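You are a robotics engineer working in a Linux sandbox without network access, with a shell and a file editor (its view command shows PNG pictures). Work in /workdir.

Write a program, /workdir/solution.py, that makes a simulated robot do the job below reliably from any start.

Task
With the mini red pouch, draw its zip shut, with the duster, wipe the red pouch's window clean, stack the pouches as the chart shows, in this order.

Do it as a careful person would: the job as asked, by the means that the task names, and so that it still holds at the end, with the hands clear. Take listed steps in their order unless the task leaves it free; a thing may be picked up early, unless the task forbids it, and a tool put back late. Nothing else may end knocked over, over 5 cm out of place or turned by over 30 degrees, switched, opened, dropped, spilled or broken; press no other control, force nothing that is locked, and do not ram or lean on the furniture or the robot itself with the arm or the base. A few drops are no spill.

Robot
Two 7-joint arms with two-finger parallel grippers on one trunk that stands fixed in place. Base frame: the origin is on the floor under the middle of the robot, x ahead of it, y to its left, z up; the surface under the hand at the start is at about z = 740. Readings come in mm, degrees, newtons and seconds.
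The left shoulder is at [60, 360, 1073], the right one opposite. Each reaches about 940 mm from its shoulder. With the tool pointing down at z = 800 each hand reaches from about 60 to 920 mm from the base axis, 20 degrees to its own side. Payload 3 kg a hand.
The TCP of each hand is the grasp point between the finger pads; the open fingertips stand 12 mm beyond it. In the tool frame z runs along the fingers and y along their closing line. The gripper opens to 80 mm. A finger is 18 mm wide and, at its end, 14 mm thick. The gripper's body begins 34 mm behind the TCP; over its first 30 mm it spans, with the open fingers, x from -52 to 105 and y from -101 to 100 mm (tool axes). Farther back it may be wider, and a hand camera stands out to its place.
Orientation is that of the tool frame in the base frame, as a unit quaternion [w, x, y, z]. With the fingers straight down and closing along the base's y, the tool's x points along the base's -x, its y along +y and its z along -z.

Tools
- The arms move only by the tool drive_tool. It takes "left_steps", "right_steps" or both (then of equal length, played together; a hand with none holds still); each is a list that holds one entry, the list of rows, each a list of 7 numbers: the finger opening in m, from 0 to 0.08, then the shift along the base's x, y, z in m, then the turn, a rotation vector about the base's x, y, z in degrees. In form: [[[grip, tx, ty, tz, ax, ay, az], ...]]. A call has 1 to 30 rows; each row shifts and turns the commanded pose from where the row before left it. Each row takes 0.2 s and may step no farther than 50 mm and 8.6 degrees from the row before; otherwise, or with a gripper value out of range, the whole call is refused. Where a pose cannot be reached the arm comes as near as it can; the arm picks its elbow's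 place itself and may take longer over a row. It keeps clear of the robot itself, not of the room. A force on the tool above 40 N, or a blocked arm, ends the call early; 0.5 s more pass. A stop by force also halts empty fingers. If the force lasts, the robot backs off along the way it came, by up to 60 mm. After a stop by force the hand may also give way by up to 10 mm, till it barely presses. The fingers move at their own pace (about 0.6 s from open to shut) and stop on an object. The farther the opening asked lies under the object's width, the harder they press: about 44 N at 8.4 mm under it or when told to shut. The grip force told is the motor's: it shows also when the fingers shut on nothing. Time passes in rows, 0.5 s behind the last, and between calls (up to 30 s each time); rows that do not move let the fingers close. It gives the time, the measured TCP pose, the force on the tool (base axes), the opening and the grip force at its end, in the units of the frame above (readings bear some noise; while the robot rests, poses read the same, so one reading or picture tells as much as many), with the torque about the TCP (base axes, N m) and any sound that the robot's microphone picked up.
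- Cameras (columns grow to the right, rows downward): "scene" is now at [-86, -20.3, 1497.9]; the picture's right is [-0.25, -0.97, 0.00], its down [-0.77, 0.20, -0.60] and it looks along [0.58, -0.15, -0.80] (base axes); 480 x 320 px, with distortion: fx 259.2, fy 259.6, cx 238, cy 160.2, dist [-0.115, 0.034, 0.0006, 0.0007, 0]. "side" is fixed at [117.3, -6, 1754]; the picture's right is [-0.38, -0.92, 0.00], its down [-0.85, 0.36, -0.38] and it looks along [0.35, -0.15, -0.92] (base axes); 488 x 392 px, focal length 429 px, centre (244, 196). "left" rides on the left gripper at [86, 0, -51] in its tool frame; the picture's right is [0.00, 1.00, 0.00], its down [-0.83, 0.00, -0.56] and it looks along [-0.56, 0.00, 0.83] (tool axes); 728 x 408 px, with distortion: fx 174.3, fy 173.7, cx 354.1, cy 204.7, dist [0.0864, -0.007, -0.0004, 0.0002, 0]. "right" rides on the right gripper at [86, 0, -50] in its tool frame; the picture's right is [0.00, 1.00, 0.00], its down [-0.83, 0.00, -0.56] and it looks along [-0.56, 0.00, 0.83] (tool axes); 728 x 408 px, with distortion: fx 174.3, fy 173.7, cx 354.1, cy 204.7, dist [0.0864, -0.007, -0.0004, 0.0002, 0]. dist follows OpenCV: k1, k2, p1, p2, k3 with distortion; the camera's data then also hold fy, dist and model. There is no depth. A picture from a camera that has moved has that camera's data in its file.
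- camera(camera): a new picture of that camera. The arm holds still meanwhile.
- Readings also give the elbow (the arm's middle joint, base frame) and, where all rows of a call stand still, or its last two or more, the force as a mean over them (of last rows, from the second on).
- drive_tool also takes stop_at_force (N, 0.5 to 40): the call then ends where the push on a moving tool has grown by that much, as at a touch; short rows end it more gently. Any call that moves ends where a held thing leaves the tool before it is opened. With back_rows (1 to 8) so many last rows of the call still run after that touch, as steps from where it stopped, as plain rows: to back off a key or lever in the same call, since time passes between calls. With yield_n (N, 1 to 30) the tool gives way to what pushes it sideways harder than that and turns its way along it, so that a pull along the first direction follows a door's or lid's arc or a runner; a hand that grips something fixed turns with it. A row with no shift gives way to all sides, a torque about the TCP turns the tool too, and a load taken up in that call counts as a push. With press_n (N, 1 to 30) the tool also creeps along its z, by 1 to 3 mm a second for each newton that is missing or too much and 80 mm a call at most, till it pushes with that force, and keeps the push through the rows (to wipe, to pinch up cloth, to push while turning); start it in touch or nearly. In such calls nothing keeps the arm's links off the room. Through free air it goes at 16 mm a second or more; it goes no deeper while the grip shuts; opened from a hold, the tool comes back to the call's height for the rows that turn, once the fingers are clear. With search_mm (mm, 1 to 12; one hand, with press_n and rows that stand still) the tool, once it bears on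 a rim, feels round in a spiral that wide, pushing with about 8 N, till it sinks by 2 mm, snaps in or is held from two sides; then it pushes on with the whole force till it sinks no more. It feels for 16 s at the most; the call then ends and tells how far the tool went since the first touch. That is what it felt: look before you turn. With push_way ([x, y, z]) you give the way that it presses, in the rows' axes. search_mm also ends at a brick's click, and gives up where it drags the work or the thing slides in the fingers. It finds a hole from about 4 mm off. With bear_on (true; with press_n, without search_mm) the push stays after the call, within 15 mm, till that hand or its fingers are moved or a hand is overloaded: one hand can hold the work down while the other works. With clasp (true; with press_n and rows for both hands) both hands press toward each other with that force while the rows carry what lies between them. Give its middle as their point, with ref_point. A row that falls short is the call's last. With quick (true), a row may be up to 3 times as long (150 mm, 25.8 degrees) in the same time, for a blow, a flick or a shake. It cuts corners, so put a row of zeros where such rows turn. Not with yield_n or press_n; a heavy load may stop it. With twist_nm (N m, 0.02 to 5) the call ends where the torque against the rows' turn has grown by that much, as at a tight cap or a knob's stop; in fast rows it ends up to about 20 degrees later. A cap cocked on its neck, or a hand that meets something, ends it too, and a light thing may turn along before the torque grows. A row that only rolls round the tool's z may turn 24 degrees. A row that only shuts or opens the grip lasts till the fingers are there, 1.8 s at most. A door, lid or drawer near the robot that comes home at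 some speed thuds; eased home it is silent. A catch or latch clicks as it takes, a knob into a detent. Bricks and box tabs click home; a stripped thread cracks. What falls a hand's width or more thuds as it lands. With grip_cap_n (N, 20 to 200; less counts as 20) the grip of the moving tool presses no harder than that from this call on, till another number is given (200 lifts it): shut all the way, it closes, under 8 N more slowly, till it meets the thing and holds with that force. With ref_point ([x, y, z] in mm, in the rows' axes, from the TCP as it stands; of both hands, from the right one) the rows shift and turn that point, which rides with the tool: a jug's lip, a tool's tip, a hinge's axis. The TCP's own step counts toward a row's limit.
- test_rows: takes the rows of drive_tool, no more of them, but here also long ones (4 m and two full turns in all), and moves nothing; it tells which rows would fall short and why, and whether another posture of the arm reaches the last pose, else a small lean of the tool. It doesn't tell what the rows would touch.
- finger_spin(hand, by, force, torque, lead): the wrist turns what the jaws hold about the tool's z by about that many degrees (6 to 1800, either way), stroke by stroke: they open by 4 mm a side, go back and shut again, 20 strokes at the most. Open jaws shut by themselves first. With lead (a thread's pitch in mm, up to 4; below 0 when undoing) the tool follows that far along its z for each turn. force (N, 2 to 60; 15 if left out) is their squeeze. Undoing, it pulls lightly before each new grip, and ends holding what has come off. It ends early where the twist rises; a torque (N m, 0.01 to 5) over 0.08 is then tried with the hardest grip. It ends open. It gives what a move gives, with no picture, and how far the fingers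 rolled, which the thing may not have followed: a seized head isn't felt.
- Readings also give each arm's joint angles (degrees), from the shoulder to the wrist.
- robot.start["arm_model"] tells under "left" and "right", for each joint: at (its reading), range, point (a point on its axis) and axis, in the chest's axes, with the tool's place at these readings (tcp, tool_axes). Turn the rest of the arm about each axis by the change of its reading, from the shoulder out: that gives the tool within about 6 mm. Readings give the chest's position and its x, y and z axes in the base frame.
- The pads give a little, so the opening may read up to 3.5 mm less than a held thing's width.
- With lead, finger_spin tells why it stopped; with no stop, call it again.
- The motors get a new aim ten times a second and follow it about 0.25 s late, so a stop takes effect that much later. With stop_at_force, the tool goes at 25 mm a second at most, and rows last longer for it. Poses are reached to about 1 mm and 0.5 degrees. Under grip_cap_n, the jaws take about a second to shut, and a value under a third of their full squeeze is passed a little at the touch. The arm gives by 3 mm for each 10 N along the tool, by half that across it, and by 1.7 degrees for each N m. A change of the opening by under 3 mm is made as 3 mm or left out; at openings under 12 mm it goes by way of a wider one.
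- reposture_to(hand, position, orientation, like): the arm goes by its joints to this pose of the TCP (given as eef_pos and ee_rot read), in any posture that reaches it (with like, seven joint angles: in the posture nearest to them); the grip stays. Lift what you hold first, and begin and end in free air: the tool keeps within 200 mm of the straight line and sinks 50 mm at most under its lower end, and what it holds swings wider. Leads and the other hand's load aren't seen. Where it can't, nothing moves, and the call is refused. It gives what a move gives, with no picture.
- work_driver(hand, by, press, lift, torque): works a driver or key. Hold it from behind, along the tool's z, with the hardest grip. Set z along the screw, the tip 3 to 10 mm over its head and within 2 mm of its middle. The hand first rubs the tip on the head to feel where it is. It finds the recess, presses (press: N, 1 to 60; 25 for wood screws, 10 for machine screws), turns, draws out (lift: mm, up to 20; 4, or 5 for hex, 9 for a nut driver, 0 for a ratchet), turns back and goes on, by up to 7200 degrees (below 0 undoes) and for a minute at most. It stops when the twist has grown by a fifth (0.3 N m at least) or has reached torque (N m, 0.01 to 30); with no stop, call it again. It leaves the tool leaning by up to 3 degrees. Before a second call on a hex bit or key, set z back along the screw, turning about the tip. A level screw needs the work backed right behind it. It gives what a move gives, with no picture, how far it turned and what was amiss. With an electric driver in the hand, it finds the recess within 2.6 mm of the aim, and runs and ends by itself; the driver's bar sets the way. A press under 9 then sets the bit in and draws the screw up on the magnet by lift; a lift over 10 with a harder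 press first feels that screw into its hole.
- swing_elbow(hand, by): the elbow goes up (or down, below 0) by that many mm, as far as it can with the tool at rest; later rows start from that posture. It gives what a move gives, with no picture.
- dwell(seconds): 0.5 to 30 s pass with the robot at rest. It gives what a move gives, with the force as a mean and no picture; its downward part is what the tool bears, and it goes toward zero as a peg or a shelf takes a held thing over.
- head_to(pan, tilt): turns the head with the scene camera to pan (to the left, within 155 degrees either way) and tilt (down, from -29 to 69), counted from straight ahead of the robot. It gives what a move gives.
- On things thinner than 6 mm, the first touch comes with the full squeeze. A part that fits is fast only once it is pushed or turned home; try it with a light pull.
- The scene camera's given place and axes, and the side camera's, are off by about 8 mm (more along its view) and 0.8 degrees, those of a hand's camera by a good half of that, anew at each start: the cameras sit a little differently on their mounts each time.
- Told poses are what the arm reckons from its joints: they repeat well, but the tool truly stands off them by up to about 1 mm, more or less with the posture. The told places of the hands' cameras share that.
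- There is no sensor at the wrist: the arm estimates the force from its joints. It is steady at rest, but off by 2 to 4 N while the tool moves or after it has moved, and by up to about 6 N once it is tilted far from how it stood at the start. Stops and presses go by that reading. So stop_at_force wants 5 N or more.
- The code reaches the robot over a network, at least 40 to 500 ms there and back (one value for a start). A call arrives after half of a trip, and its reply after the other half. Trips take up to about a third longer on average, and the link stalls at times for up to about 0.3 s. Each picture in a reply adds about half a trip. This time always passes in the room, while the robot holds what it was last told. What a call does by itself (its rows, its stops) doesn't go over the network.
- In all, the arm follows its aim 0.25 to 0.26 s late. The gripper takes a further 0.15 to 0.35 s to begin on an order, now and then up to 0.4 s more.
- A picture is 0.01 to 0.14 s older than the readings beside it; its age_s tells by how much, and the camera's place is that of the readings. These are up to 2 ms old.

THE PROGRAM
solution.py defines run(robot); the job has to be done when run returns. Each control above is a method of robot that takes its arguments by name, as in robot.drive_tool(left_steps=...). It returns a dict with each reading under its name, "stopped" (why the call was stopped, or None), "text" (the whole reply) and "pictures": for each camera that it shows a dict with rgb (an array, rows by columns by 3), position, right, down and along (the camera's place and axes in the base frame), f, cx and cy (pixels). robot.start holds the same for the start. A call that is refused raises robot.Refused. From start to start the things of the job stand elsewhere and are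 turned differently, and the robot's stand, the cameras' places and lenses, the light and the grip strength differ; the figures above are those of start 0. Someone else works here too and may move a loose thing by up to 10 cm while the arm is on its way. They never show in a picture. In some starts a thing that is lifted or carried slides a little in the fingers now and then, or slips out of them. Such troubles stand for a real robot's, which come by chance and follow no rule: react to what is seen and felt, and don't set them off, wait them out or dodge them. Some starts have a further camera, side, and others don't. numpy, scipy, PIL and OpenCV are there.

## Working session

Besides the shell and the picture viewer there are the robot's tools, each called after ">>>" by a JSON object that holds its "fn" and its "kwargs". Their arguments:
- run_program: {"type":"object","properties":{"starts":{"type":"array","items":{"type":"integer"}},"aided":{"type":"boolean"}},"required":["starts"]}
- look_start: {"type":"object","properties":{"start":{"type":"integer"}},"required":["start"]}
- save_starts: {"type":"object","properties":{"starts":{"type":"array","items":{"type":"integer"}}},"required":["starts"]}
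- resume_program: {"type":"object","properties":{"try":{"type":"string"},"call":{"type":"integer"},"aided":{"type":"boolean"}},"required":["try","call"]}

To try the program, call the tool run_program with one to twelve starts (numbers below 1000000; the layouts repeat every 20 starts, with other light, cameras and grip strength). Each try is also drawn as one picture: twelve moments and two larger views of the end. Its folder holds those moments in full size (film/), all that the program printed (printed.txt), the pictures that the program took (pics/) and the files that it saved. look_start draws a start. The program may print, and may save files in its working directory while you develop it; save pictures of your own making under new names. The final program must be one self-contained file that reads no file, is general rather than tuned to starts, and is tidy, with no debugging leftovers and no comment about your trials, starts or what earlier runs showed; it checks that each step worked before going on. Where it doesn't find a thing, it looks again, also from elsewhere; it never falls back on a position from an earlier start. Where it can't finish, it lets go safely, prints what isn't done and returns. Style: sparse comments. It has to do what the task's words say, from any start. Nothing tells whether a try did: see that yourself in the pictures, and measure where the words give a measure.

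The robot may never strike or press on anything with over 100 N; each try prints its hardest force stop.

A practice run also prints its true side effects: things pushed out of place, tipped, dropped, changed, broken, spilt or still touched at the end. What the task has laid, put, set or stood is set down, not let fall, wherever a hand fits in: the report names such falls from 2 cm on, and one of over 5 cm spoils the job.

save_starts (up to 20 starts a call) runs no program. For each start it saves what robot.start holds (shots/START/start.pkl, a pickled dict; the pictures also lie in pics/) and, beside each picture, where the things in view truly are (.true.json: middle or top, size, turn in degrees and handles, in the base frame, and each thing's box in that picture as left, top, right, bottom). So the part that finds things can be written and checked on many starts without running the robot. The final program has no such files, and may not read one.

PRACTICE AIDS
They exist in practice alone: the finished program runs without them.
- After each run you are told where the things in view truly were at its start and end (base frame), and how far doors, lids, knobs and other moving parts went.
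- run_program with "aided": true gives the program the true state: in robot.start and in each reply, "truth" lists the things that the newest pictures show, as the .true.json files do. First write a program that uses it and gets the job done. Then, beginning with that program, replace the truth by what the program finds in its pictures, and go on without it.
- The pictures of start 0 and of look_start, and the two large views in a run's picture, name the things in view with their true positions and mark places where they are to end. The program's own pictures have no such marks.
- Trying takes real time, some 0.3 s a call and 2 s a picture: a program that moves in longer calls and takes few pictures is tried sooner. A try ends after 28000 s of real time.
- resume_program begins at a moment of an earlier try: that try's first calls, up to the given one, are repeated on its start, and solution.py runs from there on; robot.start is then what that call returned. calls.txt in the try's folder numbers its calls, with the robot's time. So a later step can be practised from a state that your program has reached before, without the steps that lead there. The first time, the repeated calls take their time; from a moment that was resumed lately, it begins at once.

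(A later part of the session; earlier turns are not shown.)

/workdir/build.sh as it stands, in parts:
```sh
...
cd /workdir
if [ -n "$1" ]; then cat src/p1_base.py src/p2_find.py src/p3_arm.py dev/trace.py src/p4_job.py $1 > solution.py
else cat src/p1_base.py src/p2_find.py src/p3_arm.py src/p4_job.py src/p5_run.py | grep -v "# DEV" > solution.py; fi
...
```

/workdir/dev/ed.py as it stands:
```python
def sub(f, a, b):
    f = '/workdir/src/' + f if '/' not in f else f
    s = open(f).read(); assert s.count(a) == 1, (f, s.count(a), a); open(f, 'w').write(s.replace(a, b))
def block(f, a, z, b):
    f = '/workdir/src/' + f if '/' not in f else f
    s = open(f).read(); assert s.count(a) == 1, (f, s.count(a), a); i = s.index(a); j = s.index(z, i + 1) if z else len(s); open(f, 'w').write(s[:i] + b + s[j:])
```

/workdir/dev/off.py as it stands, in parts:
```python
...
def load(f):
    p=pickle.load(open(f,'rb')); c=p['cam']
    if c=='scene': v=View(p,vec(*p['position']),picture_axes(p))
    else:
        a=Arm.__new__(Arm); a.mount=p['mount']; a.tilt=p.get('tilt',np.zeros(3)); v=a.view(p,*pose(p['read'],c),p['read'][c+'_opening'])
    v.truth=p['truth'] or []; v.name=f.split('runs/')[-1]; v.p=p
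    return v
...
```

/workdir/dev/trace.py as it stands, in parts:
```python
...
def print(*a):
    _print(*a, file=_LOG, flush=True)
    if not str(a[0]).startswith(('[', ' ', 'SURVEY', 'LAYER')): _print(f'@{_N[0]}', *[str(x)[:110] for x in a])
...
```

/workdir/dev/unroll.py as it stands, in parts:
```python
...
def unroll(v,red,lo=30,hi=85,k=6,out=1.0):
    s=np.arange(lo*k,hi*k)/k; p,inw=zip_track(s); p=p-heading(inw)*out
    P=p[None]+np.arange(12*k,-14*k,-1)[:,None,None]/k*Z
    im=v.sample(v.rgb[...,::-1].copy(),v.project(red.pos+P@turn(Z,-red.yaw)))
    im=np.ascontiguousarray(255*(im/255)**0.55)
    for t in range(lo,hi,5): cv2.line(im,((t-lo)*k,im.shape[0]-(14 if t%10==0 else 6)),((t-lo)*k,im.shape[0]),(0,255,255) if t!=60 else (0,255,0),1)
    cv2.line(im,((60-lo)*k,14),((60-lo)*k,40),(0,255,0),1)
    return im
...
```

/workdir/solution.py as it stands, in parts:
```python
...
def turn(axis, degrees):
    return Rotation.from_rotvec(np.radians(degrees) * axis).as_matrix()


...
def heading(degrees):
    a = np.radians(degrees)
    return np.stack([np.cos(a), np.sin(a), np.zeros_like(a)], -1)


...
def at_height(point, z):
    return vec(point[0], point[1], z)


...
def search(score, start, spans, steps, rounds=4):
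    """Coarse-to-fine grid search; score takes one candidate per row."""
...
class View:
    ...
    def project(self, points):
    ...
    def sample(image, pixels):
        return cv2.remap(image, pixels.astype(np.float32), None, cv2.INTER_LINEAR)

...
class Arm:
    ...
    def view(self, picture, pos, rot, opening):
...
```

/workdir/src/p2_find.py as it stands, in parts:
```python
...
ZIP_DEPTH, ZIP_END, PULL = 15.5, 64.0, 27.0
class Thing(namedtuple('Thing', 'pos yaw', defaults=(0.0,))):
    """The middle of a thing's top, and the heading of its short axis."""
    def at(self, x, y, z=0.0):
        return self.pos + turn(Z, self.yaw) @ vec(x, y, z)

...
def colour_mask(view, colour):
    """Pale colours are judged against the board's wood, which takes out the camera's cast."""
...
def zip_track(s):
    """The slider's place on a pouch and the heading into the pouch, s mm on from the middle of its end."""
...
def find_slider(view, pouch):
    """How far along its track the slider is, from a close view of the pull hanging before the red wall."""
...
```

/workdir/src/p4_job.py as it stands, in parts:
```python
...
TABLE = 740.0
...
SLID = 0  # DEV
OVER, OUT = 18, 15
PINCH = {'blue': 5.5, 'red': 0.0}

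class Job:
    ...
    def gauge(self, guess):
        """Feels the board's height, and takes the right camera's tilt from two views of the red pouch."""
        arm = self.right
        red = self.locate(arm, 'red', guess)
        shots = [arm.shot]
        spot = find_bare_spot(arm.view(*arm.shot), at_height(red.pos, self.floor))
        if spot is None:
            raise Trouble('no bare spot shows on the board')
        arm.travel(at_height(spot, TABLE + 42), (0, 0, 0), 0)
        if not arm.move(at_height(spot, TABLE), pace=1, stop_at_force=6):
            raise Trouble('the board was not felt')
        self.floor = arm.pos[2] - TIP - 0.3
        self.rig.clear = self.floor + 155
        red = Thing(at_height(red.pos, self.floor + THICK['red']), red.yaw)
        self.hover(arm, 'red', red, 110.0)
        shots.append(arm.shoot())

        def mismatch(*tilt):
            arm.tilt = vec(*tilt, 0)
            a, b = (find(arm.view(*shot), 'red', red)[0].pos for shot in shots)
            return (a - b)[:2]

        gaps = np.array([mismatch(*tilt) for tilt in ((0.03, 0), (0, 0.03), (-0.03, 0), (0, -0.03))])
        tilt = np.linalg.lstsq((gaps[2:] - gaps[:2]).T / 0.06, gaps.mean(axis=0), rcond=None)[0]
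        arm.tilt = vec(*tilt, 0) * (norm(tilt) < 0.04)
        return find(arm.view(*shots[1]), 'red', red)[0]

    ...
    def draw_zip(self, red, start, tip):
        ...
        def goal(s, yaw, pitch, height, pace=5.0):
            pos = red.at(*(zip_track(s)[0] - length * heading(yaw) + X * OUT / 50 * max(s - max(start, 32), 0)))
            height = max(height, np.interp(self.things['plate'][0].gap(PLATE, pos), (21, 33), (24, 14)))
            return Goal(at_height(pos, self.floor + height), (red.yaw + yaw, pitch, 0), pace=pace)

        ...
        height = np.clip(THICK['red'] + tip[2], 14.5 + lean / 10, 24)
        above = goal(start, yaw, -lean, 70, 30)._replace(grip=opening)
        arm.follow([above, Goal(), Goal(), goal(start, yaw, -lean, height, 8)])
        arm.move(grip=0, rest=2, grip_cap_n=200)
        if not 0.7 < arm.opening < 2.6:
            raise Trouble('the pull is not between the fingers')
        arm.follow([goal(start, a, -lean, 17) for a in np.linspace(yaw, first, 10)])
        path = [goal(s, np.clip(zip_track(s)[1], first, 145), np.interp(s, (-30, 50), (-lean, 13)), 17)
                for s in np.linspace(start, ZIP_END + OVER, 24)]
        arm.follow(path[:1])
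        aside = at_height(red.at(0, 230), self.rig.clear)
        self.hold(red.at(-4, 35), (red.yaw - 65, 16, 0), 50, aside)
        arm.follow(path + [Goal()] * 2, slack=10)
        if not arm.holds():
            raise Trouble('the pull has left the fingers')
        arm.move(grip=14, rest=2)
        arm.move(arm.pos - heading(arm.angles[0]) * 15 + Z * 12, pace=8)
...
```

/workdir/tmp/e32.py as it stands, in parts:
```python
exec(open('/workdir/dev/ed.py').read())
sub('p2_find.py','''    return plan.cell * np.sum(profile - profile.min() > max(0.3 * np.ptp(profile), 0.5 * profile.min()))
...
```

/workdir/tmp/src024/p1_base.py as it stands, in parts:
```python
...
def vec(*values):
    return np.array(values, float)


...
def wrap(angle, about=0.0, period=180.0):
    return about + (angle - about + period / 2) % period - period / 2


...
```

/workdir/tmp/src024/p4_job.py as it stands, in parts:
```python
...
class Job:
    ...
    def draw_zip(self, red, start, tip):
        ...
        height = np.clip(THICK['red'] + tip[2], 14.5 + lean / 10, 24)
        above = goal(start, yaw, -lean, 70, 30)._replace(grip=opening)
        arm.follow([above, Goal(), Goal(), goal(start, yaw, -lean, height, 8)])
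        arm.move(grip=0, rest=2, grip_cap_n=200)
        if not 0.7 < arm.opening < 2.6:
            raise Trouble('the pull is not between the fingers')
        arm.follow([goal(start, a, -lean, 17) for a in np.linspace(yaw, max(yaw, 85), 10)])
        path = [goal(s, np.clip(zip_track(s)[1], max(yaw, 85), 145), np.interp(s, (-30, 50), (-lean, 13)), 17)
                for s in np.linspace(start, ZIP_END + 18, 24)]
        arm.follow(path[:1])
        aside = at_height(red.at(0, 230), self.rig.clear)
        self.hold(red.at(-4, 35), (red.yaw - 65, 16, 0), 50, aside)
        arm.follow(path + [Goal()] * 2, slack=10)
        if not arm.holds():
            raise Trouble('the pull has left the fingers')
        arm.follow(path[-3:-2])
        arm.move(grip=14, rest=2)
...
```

```bash
cd /workdir && cat src/p2_find.py
```

```text
# ---------------------------------------------------------------- finding things

POUCH, CORNER = vec(52.3, 76.8), 26.0
PLATE, CARD = vec(72.5, 100), vec(55, 80)
THICK = {'red': 36.0, 'blue': 24.5, 'card': 2.0, 'plate': 8.0, 'duster': 3.0, 'rack': 110.0}
ZIP_DEPTH, ZIP_END, PULL = 15.5, 64.0, 27.0


class Thing(namedtuple('Thing', 'pos yaw', defaults=(0.0,))):
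    """The middle of a thing's top, and the heading of its short axis."""

    def at(self, x, y, z=0.0):
        return self.pos + turn(Z, self.yaw) @ vec(x, y, z)

    def local(self, point):
        return (point - self.pos) @ turn(Z, self.yaw)

    def gap(self, half, point):
        return norm(np.maximum(abs(self.local(point)[:2]) - half, 0))


def apart(a, b):
    return norm((a - b)[:2])


def placed(points, poses):
    """Points turned and shifted by each row of x, y, yaw."""
    ahead, left = heading(poses[:, 2:]), heading(poses[:, 2:] + 90)
    return points[:, :1] * ahead + points[:, 1:2] * left + points[:, 2:] * Z + poses[:, None] * (1, 1, 0)


def disc(size):
    return cv2.getStructuringElement(cv2.MORPH_ELLIPSE, (int(size) | 1,) * 2)


def colour_mask(view, colour):
    """Pale colours are judged against the board's wood, which takes out the camera's cast."""
    r, g, b = np.moveaxis(view.log, 2, 0)
    tan = (r - b > 0.24) & (r - g < 0.36) & (g - b > 0.1)
    wood = tan & (g >= np.percentile(g[tan], 95) - 0.3) if tan.any() else ~tan
    warm, light = r - b - np.median((r - b)[wood]), g - np.median(g[wood])
    masks = {
        'red': (r - g > 0.45) & (b - g > -0.12),
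        'blue': (b - r > 0.4) & (b - g > 0.1),
        'wood': (abs(warm) < 0.15) & (r - g < 0.3) & (light > -0.45),
        'rack': tan & (light < -0.5),
        'plate': (abs(warm + 0.38) < 0.18) & (light > -0.2),
        'duster': (abs(warm + 0.28) < 0.12) & (abs(light + 0.45) < 0.4),
        'pull': np.interp(light, (-1.05, -0.7), (1, 0)) * (abs(r - g) < 0.4),
    }
    return masks[colour].astype(np.float32)


class Plan:
    """A view redrawn square on, as if all that it shows lay in one plane."""

    def __init__(self, view, middle, half, cell, axes=(X, Y), wall=np.inf):
        rows, columns = (np.arange(-h, h + cell, cell) for h in half)
        self.points = middle + rows[:, None, None] * axes[0] + columns[:, None] * axes[1]
        self.view, self.cell, self.pixels = view, cell, view.project(self.points)
        self.seen = (self.show(view.free) > 0.99) & (self.points[..., 0] < wall)

    def show(self, image):
        return self.view.sample(image, self.pixels)

    def mask(self, colour):
        return self.seen & (self.show(colour_mask(self.view, colour)) > 0.5)

    def morph(self, mask, how, size):
        return cv2.morphologyEx(mask.astype(np.uint8), how, disc(size / self.cell)) > 0

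    def blobs(self, colour, least, fill=0, trim=0, within=True):
        """Patches of a colour with at least that area, the largest first."""
        mask = self.morph(self.mask(colour) & within, cv2.MORPH_CLOSE, fill)
        labels, _ = ndimage.label(self.morph(mask, cv2.MORPH_OPEN, trim))
        areas = np.bincount(labels.ravel())[1:] * self.cell ** 2
        return [labels == i + 1 for i in np.argsort(-areas) if areas[i] >= least]

    def oblong(self, blob):
        points = self.points[blob]
        (x, y), (a, b), angle = cv2.minAreaRect(points[:, :2].astype(np.float32))
        return Thing(vec(x, y, points[0, 2]), wrap(angle + 90 * (a > b)))


def find_layout(view, floor, wall):
    """Rough places of everything on the board that bears the red pouch, from afar."""
    plan = Plan(view, vec(650, 0, floor + 12), (500, 850), 3.0, wall=wall - 25)
    reds = plan.blobs('red', 5000, 12, 12)
    for wood in plan.blobs('wood', 40000, trim=12):
        board = wood.any(axis=1)[:, None] & wood.any(axis=0)
        red = [blob for blob in reds if board[blob].mean() > 0.6]
        if red:
            near = plan.morph(board, cv2.MORPH_DILATE, 120)
            found = {
                'red': red[:1],
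                'blue': plan.blobs('blue', 6000, 0, 60, near),
                'duster': plan.blobs('duster', 2500, 6, 36, board)[:1],
                'plate': plan.blobs('plate', 14000, 0, 75, near)[:1],
                'rack': plan.blobs('rack', 4000, 15, 45, board)[:1],
            }
            return {kind: [Thing(at_height(pos, floor + THICK[kind]), yaw) for pos, yaw in map(plan.oblong, blobs)]
                    for kind, blobs in found.items() if blobs}
    return {}


def find_bare_spot(view, near):
    plan = Plan(view, near, (60, 170), 2.0)
    room = ndimage.distance_transform_edt(np.pad(plan.morph(plan.mask('wood'), cv2.MORPH_CLOSE, 10), 1))[1:-1, 1:-1]
    return plan.points[np.unravel_index(room.argmax(), room.shape)] if room.max() > 12 else None


def find_chart_bar(view, x):
    """Where the line of sight to the chart's red bar crosses the upright plane at x."""
    plan = Plan(view, vec(x, view.eye[1], 1100), (270, 700), 2.0, (Z, Y))
    blue = plan.morph(plan.mask('blue'), cv2.MORPH_DILATE, 60)
    bars = [blob for blob in plan.blobs('red', 600, 14) if blue[blob].any()]
    return plan.points[bars[0]].mean(axis=0) if bars else None


def crossing(eyes, points):
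    ways = [(point - eye) / norm(point - eye) for eye, point in zip(eyes, points)]
    across = [np.eye(3) - np.outer(way, way) for way in ways]
    return np.linalg.solve(sum(across), sum(a @ eye for a, eye in zip(across, eyes)))


def read_chart(view, bar, floor):
    """The layers from the bottom up: coloured bars are pouches, thin tan ones are cards."""
    plan = Plan(view, at_height(bar, floor + 280), (220, 35), 1.0, (Z, Y))
    seen = plan.seen.all(axis=1)
    r, g, b = plan.show(view.log).mean(axis=1).T
    blue, red = (ndimage.binary_closing(seen & rows, np.ones(9)) for rows in (b - r > 0.5, r - g > 0.6))
    rest = seen & ~blue & ~red
    if not rest.any():
        return []
    paper = rest & (g >= np.median(g[rest]))
    card = rest & (g - b > np.median((g - b)[paper]) + 0.06) & (g < np.median(g[paper]) - 0.15)
    layers = [(band.start, kind) for kind, rows, least in (('blue', blue, 15), ('red', red, 15), ('card', card, 3))
              for band, in ndimage.find_objects(ndimage.label(rows)[0]) if band.stop - band.start >= least]
    return [kind for _, kind in sorted(layers)]


def fit_outline(view, unlike, guess, half, corner=0.0, thick=0.0):
    """The pose at which the image steps up most clearly across the outline of a box."""
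    arc = (0, 30, 60, 90) if corner else (0,)
    corners = [vec(*(half - corner), 0) * np.sign(heading(45.0 + q)) + corner * heading(q + a + 0.0)
               for q in (0, 90, 180, 270) for a in arc]
    points, ways = polyline(corners + corners[:1], 9)

    def score(poses, gaps):
        at, way = placed(points + Z * guess.pos[2], poses), placed(ways, poses * Z)
        at[..., 2] -= thick * (np.cross(view.eye - at, way)[..., 2] > 0)
        sides = [view.across(unlike, at, way, gap) for gap in gaps]
        return np.mean([np.tanh((out - inside) / (0.1 + inside)) * seen for inside, out, seen in sides], axis=(0, 2))

    pixel = view.focal[0] / norm(guess.pos - view.eye)
    pose, quality = search(lambda p: score(p, [7 * pixel]), (*guess.pos[:2], guess.yaw), (30, 30, 18), (5, 5, 6), 1)
    if quality < 0.7:
        pose, _ = search(lambda p: score(p, [9 * pixel]), pose, (130, 130, 90), (10, 10, 10), 1)
    gaps = vec(0.8, 2, 4.5) * pixel
    (x, y, yaw), quality = search(lambda p: score(p, gaps), pose, (9, 9, 8), (3, 3, 2))
    return Thing(vec(x, y, guess.pos[2]), wrap(yaw, guess.yaw)), quality


def find(view, kind, guess):
    """The thing near the guess, and how well it shows, from 0 to 1."""
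    if kind == 'rack':
        return find_racked_card(view, guess)
    if kind == 'duster':
        return find_duster(view, guess)
    if kind == 'card':
        return find_flat_card(view, guess)
    unlike = 1 - cv2.morphologyEx(colour_mask(view, kind), cv2.MORPH_CLOSE, disc(9))
    shape = (PLATE, 0.0) if kind == 'plate' else (POUCH, CORNER)
    return fit_outline(view, 0.25 * unlike, guess, *shape, THICK[kind])


def find_flat_card(view, guess):
    """It has nearly the board's colour, so only part of its outline shows well."""
    plan = Plan(view, guess.pos, (40, 40), 4.0)
    tan = plan.mask('wood')
    if not tan.any():
        return guess, 0.0
    image = view.log - np.median(plan.show(view.log)[tan], axis=0)
    card, quality = fit_outline(view, np.hypot(image[..., 1], 3 * (image[..., 0] - image[..., 2])), guess, CARD)
    return card, 1.3 * quality * Plan(view, card.pos, (36, 36), 4.0).mask('wood').mean()


def find_duster(view, guess):
    plan = Plan(view, guess.pos, (190, 190), 2.0)
    ground, best = plan.mask('wood') + 0.4 * plan.mask('red'), (guess, 0.0)
    for blob in plan.blobs('duster', 1500, 8, 24):
        around = plan.morph(blob, cv2.MORPH_DILATE, 24) & ~plan.morph(blob, cv2.MORPH_DILATE, 10)
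        quality = (ground[around].mean() + plan.seen[around].all()) / 2 * (blob.sum() * plan.cell ** 2 < 15000)
        if quality > best[1]:
            best = Thing(plan.points[blob].mean(axis=0)), quality
    return best


def find_racked_card(view, guess):
    """An upright card, by its light cut edges round a dark face; its yaw is that of its top edge."""
    w = CARD[1]
    points, ways = polyline(vec((-w, 0, -70), (-w, 0, 0), (w, 0, 0), (w, 0, -50)) + Z * guess.pos[2], 6)
    inner = points * (0.93, 1, 1) - Z * 7
    green = np.ascontiguousarray(view.log[..., 1])

    def score(poses, gap):
        at = placed(points, poses)
        one, other, seen = view.across(green, at, placed(ways, poses * Z), gap)
        edge, face = (view.sample(green, view.project(p)) for p in (at, placed(inner, poses)))
        peak = np.tanh(4 * (edge - one)) + np.tanh(4 * (edge - other))
        return np.average((peak + np.tanh(4 * (edge - face))) * seen, 1, 1 + abs(ways[:, 2])) / 2

    pose, _ = search(lambda p: score(p, 3.0), (*guess.pos[:2], 0), (51, 130, 4), (3, 1.3, 2), 1)
    (x, y, yaw), quality = search(lambda p: score(p, 2.5), pose, (18, 1.5, 1.5), (1, 0.5, 0.5), 2)
    return Thing(vec(x, y, guess.pos[2]), yaw), quality


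def edge_width(view, pos, rot):
    """How wide a held card's top edge shows against the black pads; it narrows if the card slides."""
    plan = Plan(view, pos - rot[:, 2] * 3, (5, 8), 0.1, rot.T)
    profile = plan.show(view.rgb).mean(axis=(0, 2))
    profile = profile / max(np.percentile(profile, 30), 1)
    return plan.cell * np.interp(profile, (1.3, max(2.2, profile.max())), (0, 1)).sum()


def zip_track(s):
    """The slider's place on a pouch and the heading into the pouch, s mm on from the middle of its end."""
    straight, arc = POUCH[0] - CORNER, CORNER * np.pi / 2
    inward = 90 + np.sign(s) * np.clip((abs(s) - straight) / arc, 0, 1) * 90
    middle = np.stack([np.clip(s, -straight, straight), CORNER - POUCH[1] + np.maximum(abs(s) - straight - arc, 0),
                       np.full_like(inward, -ZIP_DEPTH)], -1)
    return middle - (CORNER + 1) * heading(inward), inward


def find_pull(views, pouch, expected):
    """How far along its track the slider is, where its pull's tip is on the pouch, and how well the pull shows."""
    band = pouch.pos + zip_track(np.arange(-110.0, 111, 4))[0] @ turn(Z, -pouch.yaw)
    darks = [cv2.polylines(colour_mask(view, 'pull'), [view.project(band).round().astype(np.int32)], False, 0.3, 8)
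             for view in views]
    darks = [cv2.GaussianBlur(dark, (0, 0), 1.5) for dark in darks]
    lengths = PULL + vec(-17, -14, -11, -8, -5, -2, 2, 5)[:, None]
    weights = vec(1, 1, 1, 1, 1, 2, -2, -1) / 7

    def ray(poses):
        s, swing, droop = poses.T
        slider, inward = zip_track(s)
        slope = heading(droop)
        return slider[:, None], -(heading(inward + swing) * slope[:, :1] + Z * slope[:, 1:2])[:, None]

    def score(poses):
        slider, way = (part @ turn(Z, -pouch.yaw) for part in ray(poses))
        at, total = pouch.pos + slider + way * lengths, 0
        for view, dark in zip(views, darks):
            one, other, seen = view.across(dark, at, way, 7 * view.focal[0] / norm(pouch.pos - view.eye))
            total = total + ((view.sample(dark, view.project(at)) - (one + other) / 2) * seen) @ weights
        return total / len(views) * (abs(poses[:, 0]) < ZIP_END + 6)

    pose, quality = search(score, (expected, 0, 21), (40, 88, 49), (2, 6, 7), 3)
    slider, way = ray(pose[None])
    return pose[0], (slider + way * PULL).ravel(), quality


def find_slider(view, pouch):
    """How far along its track the slider is, from a close view of the pull hanging before the red wall."""
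    red, drops = cv2.GaussianBlur(colour_mask(view, 'red'), (0, 0), 2), np.arange(5.0, 14, 1.5)

    def score(poses):
        s, slope = poses.T[..., None]
        total = 0
        for aside, weight in ((-6.5, 1), (-4.5, 1), (-1.5, -2), (1.5, -2), (4.5, 1), (6.5, 1)):
            points = zip_track(s + slope * (drops + 1) + aside * np.hypot(1, slope))[0] - drops[:, None] * Z
            total = total + weight * view.sample(red, view.project(pouch.pos + points @ turn(Z, -pouch.yaw)))
        return total.mean(axis=1) / 4

    (s, _), quality = search(score, (ZIP_END - 10, 0), (18, 1.4), (1, 0.2), 3)
    return s, quality
```

```bash
cd /workdir && cat dev/ed.py; ls; ls runs 2>/dev/null | tail -3; cat dev/trace.py; cat dev/mk.py; cat dev/shut.py; cat dev/unroll2.py
```

```text
def sub(f, a, b):
    f = '/workdir/src/' + f if '/' not in f else f
    s = open(f).read(); assert s.count(a) == 1, (f, s.count(a), a); open(f, 'w').write(s.replace(a, b))
def block(f, a, z, b):
    f = '/workdir/src/' + f if '/' not in f else f
    s = open(f).read(); assert s.count(a) == 1, (f, s.count(a), a); i = s.index(a); j = s.index(z, i + 1) if z else len(s); open(f, 'w').write(s[:i] + b + s[j:])
build.sh
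dev
pics
runs
shots
solution.py
src
start0
tmp
032_start51
032_start53
032_start60


# ---- development tracing
import pickle as _pk, time as _tm, sys as _sys
np.set_printoptions(suppress=True, precision=1, linewidth=220)
_call = Rig.call
_print = print; _LOG = open('trace.txt', 'w')
def print(*a):
    _print(*a, file=_LOG, flush=True)
    if not str(a[0]).startswith(('[', ' ', 'SURVEY', 'LAYER')): _print(f'@{_N[0]}', *[str(x)[:110] for x in a])
_N = [0]; _T0 = _tm.time(); _SEEN = {}
def _traced(self, name, **a):
    o = _call(self, name, **a); _N[0] += 1
    f = _sys._getframe(1); names = []
    while f and f.f_code.co_name != 'run':
        if f.f_code.co_name not in ('drive', 'follow', 'move', 'picture', 'look', 'shoot', 'travel', 'aim', 'hover', 'attempt', '<lambda>', '<listcomp>', '<genexpr>'): names.append(f.f_code.co_name)
        f = f.f_back
    tag = '.'.join(names[::-1][-3:])
    if name == 'camera':
        c = a['camera']; arm = getattr(self, c, None); tag = getattr(self, 'tag', None) or tag; self.tag = None
        _pk.dump({**o['pictures'][c], 'cam': c, 'mount': arm and arm.mount, 'tilt': arm and arm.tilt, 'truth': o.get('truth'), 'read': {k: v for k, v in self.state.items() if k not in ('pictures', 'arm_model')}}, open(f'{_N[0]:03d}_{tag}.pkl', 'wb'))
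        print(f'[{_N[0]}] pic {c} {tag}')
    else:
        for arm in (self.left, self.right):
            if arm.side + '_steps' in a or a.get('hand') == arm.side:
                print(f"[{_N[0]}] t={o.get('t')} r={_tm.time()-_T0:.0f} {tag} {arm.side[0]} {arm.reading('eef_pos')} a={np.round(arm.angles).astype(int)} e={arm.error():.1f} F={arm.reading('contact_force')} o={arm.opening} g={arm.reading('gripper_force')} q={np.round(arm.reading('joint angles')).astype(int)}" + (f" STOP {o['stopped']}" if o.get('stopped') else '') + (f" SND {o['sound']}" if o.get('sound') else ''))
    for t in o.get('truth') or []:
        if not any(w in t['name'] for w in ('pouch', 'card', 'duster', 'plate')): continue
        key = (t['name'], *t['centre'], t.get('yaw'), t.get('tilt'))
        if not any(k[0] == key[0] and max(abs(np.array(k[1:4]) - key[1:4])) < 2 and k[4:] == key[4:] for k in _SEEN):
            _SEEN[key] = 1
            print('        T', t['name'], [int(v) for v in t['centre']], t.get('yaw', ''), t.get('tilt', ''), t.get('top_z', ''), [[int(v) for v in c[:2]] for c in t.get('corners', [])] or '')
    return o
Rig.call = _traced
def truth(rig, name): return [t for t in rig.state.get('truth') or [] if name in t['name']]
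def _logged(f):
    def g(*a):
        o = f(*a); print('    >>', f.__name__, *[x for x in a if isinstance(x, str)], str(o).replace('np.float64', '').replace('array', '')[:700]); return o
    return g
_find = find
def find(view, kind, guess):
    t, q = _find(view, kind, guess); print(f'    >> find {kind} {t.pos} yaw {t.yaw:.1f} q={q:.2f} (guess {guess.pos} {guess.yaw:.0f})'); return t, q
find_pull, find_slider, read_chart, crossing = map(_logged, (find_pull, find_slider, read_chart, crossing))
def closeup(job, kind, p, asides=(-15, 15)):
    arm = job.right; slider, inward = zip_track(62.)
    for k, aside in enumerate(asides):
        eye = at_height(p.at(*(slider - 48 * heading(inward + aside))), job.floor + 62)
        arm.aim(eye, (p.yaw + 150, 28, 0), over=not k)
        job.rig.tag = f'close_{kind}'; arm.shoot(); print('    CLOSE', kind, p.pos.tolist(), float(p.yaw))
# mk.py "zw:0,3" "s ROLL=22:20,21" -> dev/m3.py, which picks the steps and constants by start
import sys,pickle
M={}
for a in sys.argv[1:]:
    m,l=a.split(':')
    for i in l.split(','): M[pickle.load(open(f'/workdir/shots/{i}/start.pkl','rb'))['left_eef_pos'][0]]=m
open('/workdir/dev/m3.py','w').write(f'''
def run(robot):
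    mode, *sets = {M}.get(robot.start['left_eef_pos'][0], 'zws').split()
    for s in sets: exec(s, globals())
    job = Job(robot)
    try:
        job.attempt(job.survey)
        print('SURVEY', job.floor, job.rig.wall, np.degrees(job.right.tilt).round(2).tolist(), job.chart, {{k: [t.pos for t in v] for k, v in job.things.items()}})
        for k, step in (('z', job.shut_zip), ('w', job.wipe_window)):
            try:
                if k in mode: job.attempt(step)
            except Trouble: print('FAILED', k)
        if 's' in mode: job.build_stack(); job.let_go()
    except Trouble as e: print('END', e)
''')
__name__='x'; exec(open('/workdir/dev/unroll.py').read())
I=[]
for pat in sys.argv[1:]:
  for run in sorted(glob.glob(f'/workdir/runs/{pat}'),key=lambda r:int(r.split('_start')[1])):
    out=[]
    for l in open(run+'/trace.txt'):
        m=re.search(r'find red \[(.*?)\] yaw (\S+)',l)
        if m: red=Thing(vec(*map(float,m[1].split()))+2*Z,wrap(float(m[2]),-10))
        if 'FLIP' in l: red=Thing(red.pos,red.yaw+180)
        m=re.match(r'\[(\d+)\] pic \w+ .*zip_is_shut',l)
        if m: f=glob.glob(f'{run}/{int(m[1]):03d}_*.pkl')[0]
        m=re.search(r'find_slider \(\((.*?)\), (....)',l)
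        if m: I.append(label(unroll(load(f),red,lo=35,hi=90),f"{run.split('start')[1]} s={m[1]} q={m[2]}")); out.append(m[1])
        m=re.search(r'draw_zip r (\[.*?\]) a=\[\d+ +13 .*(F=.*?\] o=\S+)',l)
        if m and float(m[2].split('o=')[1])<5: end=m[1]+m[2]
    print(run.split('/')[-1],out,end if 'end' in dir() else '',red.pos[:2],red.yaw)
mont(I,4)
# unrolled zip ends from the plain pictures of a clean run (needs shots/START)
__name__='x'; exec(open('/workdir/dev/unroll.py').read())
def views(run,s):
    st=start(s); p0=st['pictures']['right']; t0,R0=pose(st,'right')
    A=picture_axes(p0)@R0; e=(p0['position']-t0)@R0
    arm=Arm.__new__(Arm); arm.mount=mount(st,'right'); arm.tilt=np.zeros(3)
    def shot(f):
        p=json.load(open(f[:-3]+'json')); p['rgb']=cv2.imread(f)[...,::-1]
        R=Rotation.from_matrix(picture_axes(p).T@A).as_matrix(); return p,vec(*p['position'])-R@e,R,80
    return arm,shot
if len(sys.argv)>2:
  I=[]; run=sys.argv[1]
  for s in map(int,sys.argv[2:]):
    F=sorted(glob.glob(f'/workdir/runs/{run}_start{s}/pics/*.png')); F=[f for f in F if int(f.split('/')[-1][:3])>10]
    R=F[:next(i for i,f in enumerate(F) if 'left' in f)]
    arm,shot=views(run,s)
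    c=[t for t in things(s) if 'red' in t['name']][0]['centre']
    red,q=find(arm.view(*shot(R[6])),'red',Thing(vec(c[0]+5,c[1],785)))
    V=[arm.view(*shot(f)) for f in R[7:9]]; o=find_pull(V,red,60.)
    print(s,red,round(q,2),o)
    for v,f in zip(V,R[7:9]): I.append(label(unroll(v,red),f'{s} {os.path.basename(f)[:3]} s={o[0]}'))
  mont(I,4,'/workdir/tmp/m1.png')
```

```bash
cd /workdir && grep -n "gauge" runs/032_start47/trace.txt | cut -c1-330; echo; grep -h "gauge r.*STOP" runs/0{25,26,27,28,29,30,31,32}_*/trace.txt | sed -E 's/.*gauge r (\[[^]]*\]).*F=(\[[^]]*\]) o=(\S+) g=(\S+).*STOP(.*)/\1 \2 \3 \4 \5/' | cut -c1-150 | awk '{print}' | tail -40; sed -n 10,22p runs/032_start47/calls.txt | cut -c1-250
```

```text
24:[10] t=21.0 r=42 gauge.locate.swing r [ 538.4 -154.   912.4] a=[0 0 0] e=0.5 F=[ 0.3  0.6 -0.2] o=79.9 g=0.1 q=[ 31   9  -7 133   2  38  22]
25:[11] pic right survey.gauge.locate
27:[12] t=23.4 r=48 survey.gauge.swing r [ 456.2 -272.7  900.6] a=[0 0 0] e=1.2 F=[ 0.6 -0.8  1.6] o=79.9 g=0.0 q=[ 13  -6   0 155   1  30  12]
28:[13] t=24.8 r=52 survey.gauge r [ 457.1 -272.2  782.6] a=[0 0 0] e=0.8 F=[1.3 0.2 1.2] o=0.0 g=24.1 q=[ 13  16   0 153   0  10  12]
29:[14] t=30.4 r=60 survey.gauge r [ 456.7 -271.9  761.7] a=[0 0 0] e=21.7 F=[ 1.7 -0.2 -0.4] o=9.9 g=0.5 q=[ 13  21   0 152   0   7  12] STOP stopped in row 24 (right hand): the force on the tool passed its limit at 40 N (the readings are from after the stop); the commanded pose is now the measured one
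34:[15] t=32.0 r=64 survey.gauge.rise r [ 456.2 -272.   904.1] a=[0 0 0] e=0.6 F=[ 1.2  1.  -0.8] o=0.0 g=0.2 q=[ 13  -6   0 155   0  31  12]
35:[16] t=35.1 r=69 survey.gauge.swing r [ 466.1 -116.1  912. ] a=[110   0   0] e=0.7 F=[ 1.2  1.  -1.1] o=0.0 g=0.1 q=[ 23   3   8 142   0  35 -79]
36:[17] t=37.0 r=71 survey.gauge r [ 466.2 -116.4  912.1] a=[110   0   0] e=0.5 F=[ 1.1  1.1 -1. ] o=79.9 g=0.0 q=[ 23   3   8 142   0  35 -79]
37:[18] pic right survey.gauge

[448.2 -10.5 760.9] [ 0.1 -0.6  0.5] 0.0 25.7  stopped in row 24 (right hand): the force on the tool changed by as much as was asked; the commanded po
[ 556.4 -220.9  761.5] [-0.3  1.1  1.7] 0.0 32.9  stopped in row 24 (right hand): the force on the tool changed by as much as was asked; the commanded
[497.   -6.8 761.8] [0.7 1.2 1.2] 0.0 20.6  stopped in row 24 (right hand): the force on the tool changed by as much as was asked; the commanded pose 
[ 397.5 -322.1  761.4] [-0.8 -0.6  2.8] 0.0 30.0  stopped in row 24 (right hand): the force on the tool changed by as much as was asked; the commanded
[ 547.9 -220.5  761.4] [-0.9 -0.9  1.2] 0.0 19.6  stopped in row 24 (right hand): the force on the tool changed by as much as was asked; the commanded
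[ 463.4 -269.6  761.5] [ 1.7 -0.4  0.5] 0.0 24.5  stopped in row 24 (right hand): the force on the tool changed by as much as was asked; the commanded
[348.3  39.9 761.2] [-0.5  1.   1.6] 0.0 18.8  stopped in row 24 (right hand): the force on the tool changed by as much as was asked; the commanded po
[ 567.6 -169.3  761.2] [0.9 1.7 0.2] 0.0 24.3  stopped in row 25 (right hand): the force on the tool changed by as much as was asked; the commanded po
[496.1 -57.4 761.3] [ 1.7 -0.2  2.5] 0.0 28.2  stopped in row 24 (right hand): the force on the tool changed by as much as was asked; the commanded po
[474.7  -6.5 762. ] [ 0.6  0.  -0.1] 0.0 20.2  stopped in row 22 (right hand): the force on the tool changed by as much as was asked; the commanded po
[448.1  -7.8 761.6] [0.1 0.9 0.4] 0.0 30.6  stopped in row 24 (right hand): the force on the tool changed by as much as was asked; the commanded pose 
[ 549.2 -170.2  761.6] [1.2 0.4 1.9] 0.0 27.7  stopped in row 23 (right hand): the force on the tool changed by as much as was asked; the commanded po
[ 430.2 -222.3  761.5] [0. 0. 2.] 0.0 16.2  stopped in row 23 (right hand): the force on the tool changed by as much as was asked; the commanded pose 
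[ 447.  -270.   761.3] [-1.4 -1.1  1.3] 0.0 26.2  stopped in row 24 (right hand): the force on the tool changed by as much as was asked; the commanded
[ 555.6 -220.9  761.5] [-0.8  0.8  0.3] 0.0 33.1  stopped in row 25 (right hand): the force on the tool changed by as much as was asked; the commanded
[497.7  -6.9 762.1] [-0.5  1.2  2.3] 0.0 20.0  stopped in row 23 (right hand): the force on the tool changed by as much as was asked; the commanded po
[ 397.  -322.6  761.4] [-0.7  0.3  1.9] 0.0 29.9  stopped in row 24 (right hand): the force on the tool changed by as much as was asked; the commanded
[ 548.5 -220.5  761.4] [0.5 1.1 1.7] 0.0 19.7  stopped in row 25 (right hand): the force on the tool changed by as much as was asked; the commanded po
[ 456.7 -271.9  761.7] [ 1.7 -0.2 -0.4] 9.9 0.5  stopped in row 24 (right hand): the force on the tool passed its limit at 40 N (the readings are from
[348.9  40.2 761.3] [-0.8  0.3  1.5] 0.0 18.6  stopped in row 24 (right hand): the force on the tool changed by as much as was asked; the commanded po
[ 564.8 -169.9  761.3] [ 1.1 -0.4  0.6] 0.0 27.9  stopped in row 24 (right hand): the force on the tool changed by as much as was asked; the commanded
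[537.  -58.4 761.4] [ 2.1 -1.4  1.5] 0.0 27.9  stopped in row 25 (right hand): the force on the tool changed by as much as was asked; the commanded po
[ 482.7 -270.3  761.9] [0.4 0.2 0. ] 0.0 20.2  stopped in row 22 (right hand): the force on the tool changed by as much as was asked; the commanded po
[ 352.3 -271.7  761.1] [-0.2  0.9  1.6] 0.0 24.8  stopped in row 24 (right hand): the force on the tool changed by as much as was asked; the commanded
10 21.0 s reposture_to
11 21.4 s camera
12 23.4 s reposture_to
13 24.8 s drive_tool
14 30.4 s drive_tool
15 32.0 s drive_tool
16 35.1 s reposture_to
17 37.0 s drive_tool
18 37.4 s camera
19 41.4 s reposture_to
20 41.7 s camera
21 44.2 s reposture_to
22 44.7 s cameragrep: runs/025_*/trace.txt: No such file or directory
```

```bash
cd /workdir && ls runs/032_start47 | grep -v pkl; cat runs/032_start47/printed.txt | head; grep -l "passed its limit" runs/*/trace.txt | while read f; do echo $f; grep "passed its limit" $f | cut -c1-140; grep -o "limit at [0-9]* N" $f; done; ls runs | wc -l; cat runs/*/trace.txt | grep -c "gauge r.*STOP"
```

```text
calls.txt
film
film.png
pics
printed.txt
solution.py
trace.txt
runs/017_start3/trace.txt
[14] t=31.9 r=51 survey.gauge r [396.3 -58.9 761.6] a=[0 0 0] e=21.6 F=[-0.9 -0.6  0.5] o=6.5 g=0.0 q=[ 32  24   7 144 -14  12  52] STOP sto
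limit at 40 N
runs/023_start33/trace.txt
[5] t=8.1 r=13 survey.study_chart.swing l [ 774.1  107.9 1132.7] a=[ 0 30  0] e=77.2 F=[-0.7  8.4 -0.3] o=80.1 g=0.1 q=[ 36  23 -18  89  -4 
survey: stopped (left hand): the force on the tool passed its limit at 40 N (the readings are from after the stop); the commanded pose is no
limit at 40 N
limit at 40 N
runs/032_start47/trace.txt
[14] t=30.4 r=60 survey.gauge r [ 456.7 -271.9  761.7] a=[0 0 0] e=21.7 F=[ 1.7 -0.2 -0.4] o=9.9 g=0.5 q=[ 13  21   0 152   0   7  12] STOP 
limit at 40 N
113
66
```

```bash
cd /workdir && cat > /tmp/e.py <<'EOF'
exec(open('/workdir/dev/ed.py').read())
sub('p4_job.py', "OVER, OUT = 18, 15\n", "")
sub('p4_job.py', '''            pos = red.at(*(zip_track(s)[0] - length * heading(yaw) + X * OUT / 50 * max(s - max(start, 32), 0)))
''', '''            outward = X * 0.3 * max(s - max(start, 32), 0)  # keeps the pull taut round the last corner
            pos = red.at(*(zip_track(s)[0] - length * heading(yaw) + outward))
''')
sub('p4_job.py', "ZIP_END + OVER, 24", "ZIP_END + 18, 24")
sub('p4_job.py', "at_height(spot, TABLE), pace=1, stop", "at_height(spot, TABLE), pace=0.5, stop")
block('p2_find.py', "def find_slider(view, pouch):", None, '''def find_slider(view, pouch):
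    """How far along its track the slider is, from a close view of the pull hanging before the red wall."""
    red, drops = colour_mask(view, 'red'), np.arange(5.0, 11)

    def score(poses):
        s, slope = poses.T[..., None]
        total = 0
        for aside in np.arange(-7.5, 8):
            points = zip_track(s + slope * (drops - 1) + aside)[0] - drops[:, None] * Z
            pixels = view.project(pouch.pos + points @ turn(Z, -pouch.yaw))
            total = total - np.cos(aside * np.pi / 8) * view.sample(red, pixels)
        return total.mean(axis=1) / 5

    (s, _), quality = search(score, (ZIP_END - 10, 0), (18, 1.2), (1, 0.2), 3)
    return s, quality
''')
EOF
python /tmp/e.py && ./build.sh && awk 'length>120{print FILENAME": "FNR}' solution.py; cat dev/unroll.py; cat dev/rv.py; cat dev/off.py | head -60; ls runs | sed 's/_start.*//' | sort | uniq -c; df -h /workdir | tail -1
```

```text
import sys,re,os
exec(open('/workdir/dev/off.py').read())
def pairs(run):
    red=None; out=[]; cur=[]
    for l in open(f'{run}/trace.txt'):
        m=re.search(r'find red \[(.*?)\] yaw (\S+)',l)
        if m: red=Thing(vec(*map(float,m[1].split())),wrap(float(m[2]),-10))
        m=re.match(r'\[(\d+)\] pic right .*view_pull',l)
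        if m: cur.append(glob.glob(f'{run}/{int(m[1]):03d}_*.pkl')[0])
        m=re.search(r'find_pull \(\((.*?)\)',l)
        if m: out.append((red,cur,float(m[1]))); cur=[]
    return out
def unroll(v,red,lo=30,hi=85,k=6,out=1.0):
    s=np.arange(lo*k,hi*k)/k; p,inw=zip_track(s); p=p-heading(inw)*out
    P=p[None]+np.arange(12*k,-14*k,-1)[:,None,None]/k*Z
    im=v.sample(v.rgb[...,::-1].copy(),v.project(red.pos+P@turn(Z,-red.yaw)))
    im=np.ascontiguousarray(255*(im/255)**0.55)
    for t in range(lo,hi,5): cv2.line(im,((t-lo)*k,im.shape[0]-(14 if t%10==0 else 6)),((t-lo)*k,im.shape[0]),(0,255,255) if t!=60 else (0,255,0),1)
    cv2.line(im,((60-lo)*k,14),((60-lo)*k,40),(0,255,0),1)
    return im
if __name__=='__main__':
    I=[]
    for pat in sys.argv[1:]:
        for run in sorted(glob.glob(f'/workdir/runs/{pat}'),key=lambda r:(r.split('_start')[0],int(r.split('_start')[1].split('_')[0]))):
            for red,F,s in pairs(run):
                if s>30:
                    for f in F: I.append(label(unroll(load(f),red),f'{os.path.basename(run)} {os.path.basename(f)[:3]} s={s}'))
    mont(I,4,'/workdir/tmp/m1.png')
# rv.py RUN_startN call body.py -> solution.py that revives the job's knowledge from that run and calls main(job)
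import sys,glob,pickle,re,os,numpy as np
run,call,body=sys.argv[1],int(sys.argv[2]),sys.argv[3]
M={};T={}
for f in sorted(glob.glob(f'/workdir/runs/{run}/*.pkl')):
    n=int(os.path.basename(f)[:3])
    if n>max(call,21): break
    p=pickle.load(open(f,'rb'))
    if p['cam']!='scene': M[p['cam']]=(p['mount'].tolist(),p['tilt'].tolist())
tr=open(f'/workdir/runs/{run}/trace.txt').read()
m=re.search(r'SURVEY (\S+) (\S+) \[.*?\] (\[.*?\]) (\{.*\})',tr)
things=eval(m[4].replace('array','list'))
for l in tr.split(f'[{call+1}] ')[0].splitlines():
    k=re.search(r'find (red|duster) \[(.*?)\]',l)
    if k: things[k[1]]=[list(map(float,k[2].split()))]
open('/workdir/dev/m4.py','w').write(open(body).read()+f'''

def run(robot):
    Arm.calibrate = lambda *a: None
    robot.start['pictures'] = dict(left=1, right=1)
    job = Job(robot)
    for side, (mount, tilt) in {M}.items():
        arm = getattr(job, side); arm.mount, arm.tilt = vec(*mount), vec(*tilt); arm.grip = 0 if arm.opening < 6 else round(arm.opening)
    job.floor, job.rig.wall, job.chart = {m[1]}, {m[2]}, {m[3]}
    job.rig.clear = job.floor + 155
    job.things = {{k: [Thing(vec(*p)) for p in v] for k, v in {things}.items()}}
    try: main(job)
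    except Trouble as e: print('END', e)
''')
os.system('/workdir/build.sh dev/m4.py')
exec(open('/workdir/src/p1_base.py').read())
import pickle,time,glob,json
np.set_printoptions(suppress=True,precision=2,linewidth=200)
def pose(s,h):
    w,x,y,z=s[h+'_ee_rot']; return np.array(s[h+'_eef_pos']),Rotation.from_quat([x,y,z,w]).as_matrix()
def toolview(p,s,h):
    t,R=pose(s,h)
    return View(p,R.T@(p['position']-t),np.array([p['right'],p['down'],p['along']])@R)
def start(i): return pickle.load(open(f'/workdir/shots/{i}/start.pkl','rb'))
def mount(s,h):
    v=toolview(s['pictures'][h],s,h); return v.eye+fit_mount(v,s[h+'_opening'])[0]
def baseview(p,s,h,m):
    t,R=pose(s,h); return View(p,t+R@m,np.array([p['right'],p['down'],p['along']]))
def raster(v,o,a,b,w,h,s,img=None):
    A,B=np.meshgrid(np.arange(w*s)/s-w/2,np.arange(h*s)/s-h/2)
    return v.sample(v.rgb[...,::-1].copy() if img is None else img,v.project(np.array(o,float)+A[...,None]*a+B[...,None]*b))
def mont(I,cols,name='/workdir/tmp/m1.png'):
    I=[np.clip(i if i.ndim==3 else np.dstack([i]*3),0,255).astype(np.uint8) for i in I]
    H=max(i.shape[0] for i in I);W=max(i.shape[1] for i in I)
    I=[cv2.copyMakeBorder(i,0,H-i.shape[0],0,W-i.shape[1],0) for i in I]
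    while len(I)%cols: I.append(I[0]*0)
    cv2.imwrite(name,np.vstack([np.hstack(I[i:i+cols]) for i in range(0,len(I),cols)]))
def things(i):
    T=[]
    for f in glob.glob(f'/workdir/shots/{i}/pics/*.true.json'):
        for t in json.load(open(f))['things']:
            if not any(t['centre']==u['centre'] for u in T): T.append(t)
    return T
exec(open('/workdir/src/p2_find.py').read()); exec(open('/workdir/src/p3_arm.py').read())
def load(f):
    p=pickle.load(open(f,'rb')); c=p['cam']
    if c=='scene': v=View(p,vec(*p['position']),picture_axes(p))
    else:
        a=Arm.__new__(Arm); a.mount=p['mount']; a.tilt=p.get('tilt',np.zeros(3)); v=a.view(p,*pose(p['read'],c),p['read'][c+'_opening'])
    v.truth=p['truth'] or []; v.name=f.split('runs/')[-1]; v.p=p
    return v
def tr(v,n): return [t for t in v.truth if n in t['name']]
def label(im,t):
    im=np.ascontiguousarray(np.clip(im,0,255).astype(np.uint8)); cv2.putText(im,t,(3,12),0,0.42,(0,255,255),1); return im
def planimg(pl): return pl.view.sample(pl.view.rgb[...,::-1].copy(),pl.view.project(pl.points))
def draw(v,pts,im=None,col=(0,255,0),s=1):
    im=np.ascontiguousarray(v.rgb[...,::-1].astype(np.uint8)) if im is None else im
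    for u in v.project(np.array(pts)): cv2.circle(im,tuple(np.round(u*s+(s-1)/2).astype(int).tolist()),0,col,-1)
    return im
def colourmap(v):
    im=np.zeros(v.free.shape+(3,),np.uint8)
    for k,c in (('pull',(255,0,255)),('wood',(90,160,200)),('rack',(20,60,100)),('plate',(255,255,255)),('duster',(0,200,0)),('red',(0,0,255)),('blue',(255,100,0))): im[(colour_mask(v,k)*v.free)>0]=c
    return im
      1 002
      1 003
      1 004
      1 005
      1 006
      1 007
      1 008
      1 009
      1 010
      1 011
      1 012
      3 013
      3 014
     12 016
     10 017
      1 018
     10 019
      1 020
      1 021
     12 022
     10 023
     10 024
     12 026
      1 027
      1 028
      1 029
      1 030
      1 031
     12 032
/dev/vda        252G  6.3G   75G   8% /
```

```bash
cd /workdir && cat > dev/slid.py <<'EOF'
__name__='x'; exec(open('/workdir/dev/unroll.py').read())
for pat in sys.argv[1:]:
  for run in sorted(glob.glob(f'/workdir/runs/{pat}'),key=lambda r:int(r.split('_start')[1])):
    out=[]
    for l in open(run+'/trace.txt'):
        m=re.search(r'find red \[(.*?)\] yaw (\S+)',l)
        if m: red=Thing(vec(*map(float,m[1].split())),wrap(float(m[2]),-10))
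        m=re.match(r'\[(\d+)\] pic \w+ .*zip_is_shut',l)
        if m: out.append((int(m[1]),*np.round(find_slider(load(glob.glob(f'{run}/{int(m[1]):03d}_*.pkl')[0]),red),2).tolist()))
    print(run.split('/')[-1],out)
EOF
python dev/slid.py '032_*' '026_*' 2>&1 | cut -c1-200
```

```text
032_start1 [(48, 66.75, 1.0), (50, 63.75, 1.02)]
032_start4 [(48, 65.75, 0.98), (50, 63.5, 1.01)]
032_start12 [(48, 65.5, 1.02), (50, 62.25, 1.0)]
032_start42 [(48, 64.5, 1.02), (50, 62.5, 1.02)]
032_start43 [(48, 66.0, 1.02), (50, 63.5, 1.02)]
032_start44 [(48, 64.5, 1.02), (50, 61.75, 1.02)]
032_start47 [(48, 63.0, 0.94), (50, 62.5, 0.76)]
032_start48 [(48, 64.5, 1.02), (50, 63.0, 1.02)]
032_start49 [(48, 65.0, 1.02), (50, 62.5, 0.97)]
032_start51 [(48, 62.5, 0.72), (50, 60.75, 0.69)]
032_start53 [(48, 65.0, 1.02), (50, 62.0, 0.98)]
032_start60 [(48, 64.75, 1.02), (50, 62.0, 1.01)]
026_start4 []
026_start7 []
026_start9 []
026_start13 []
026_start42 []
026_start43 []
026_start44 []
026_start47 []
026_start48 []
026_start49 []
026_start51 []
026_start53 []
```

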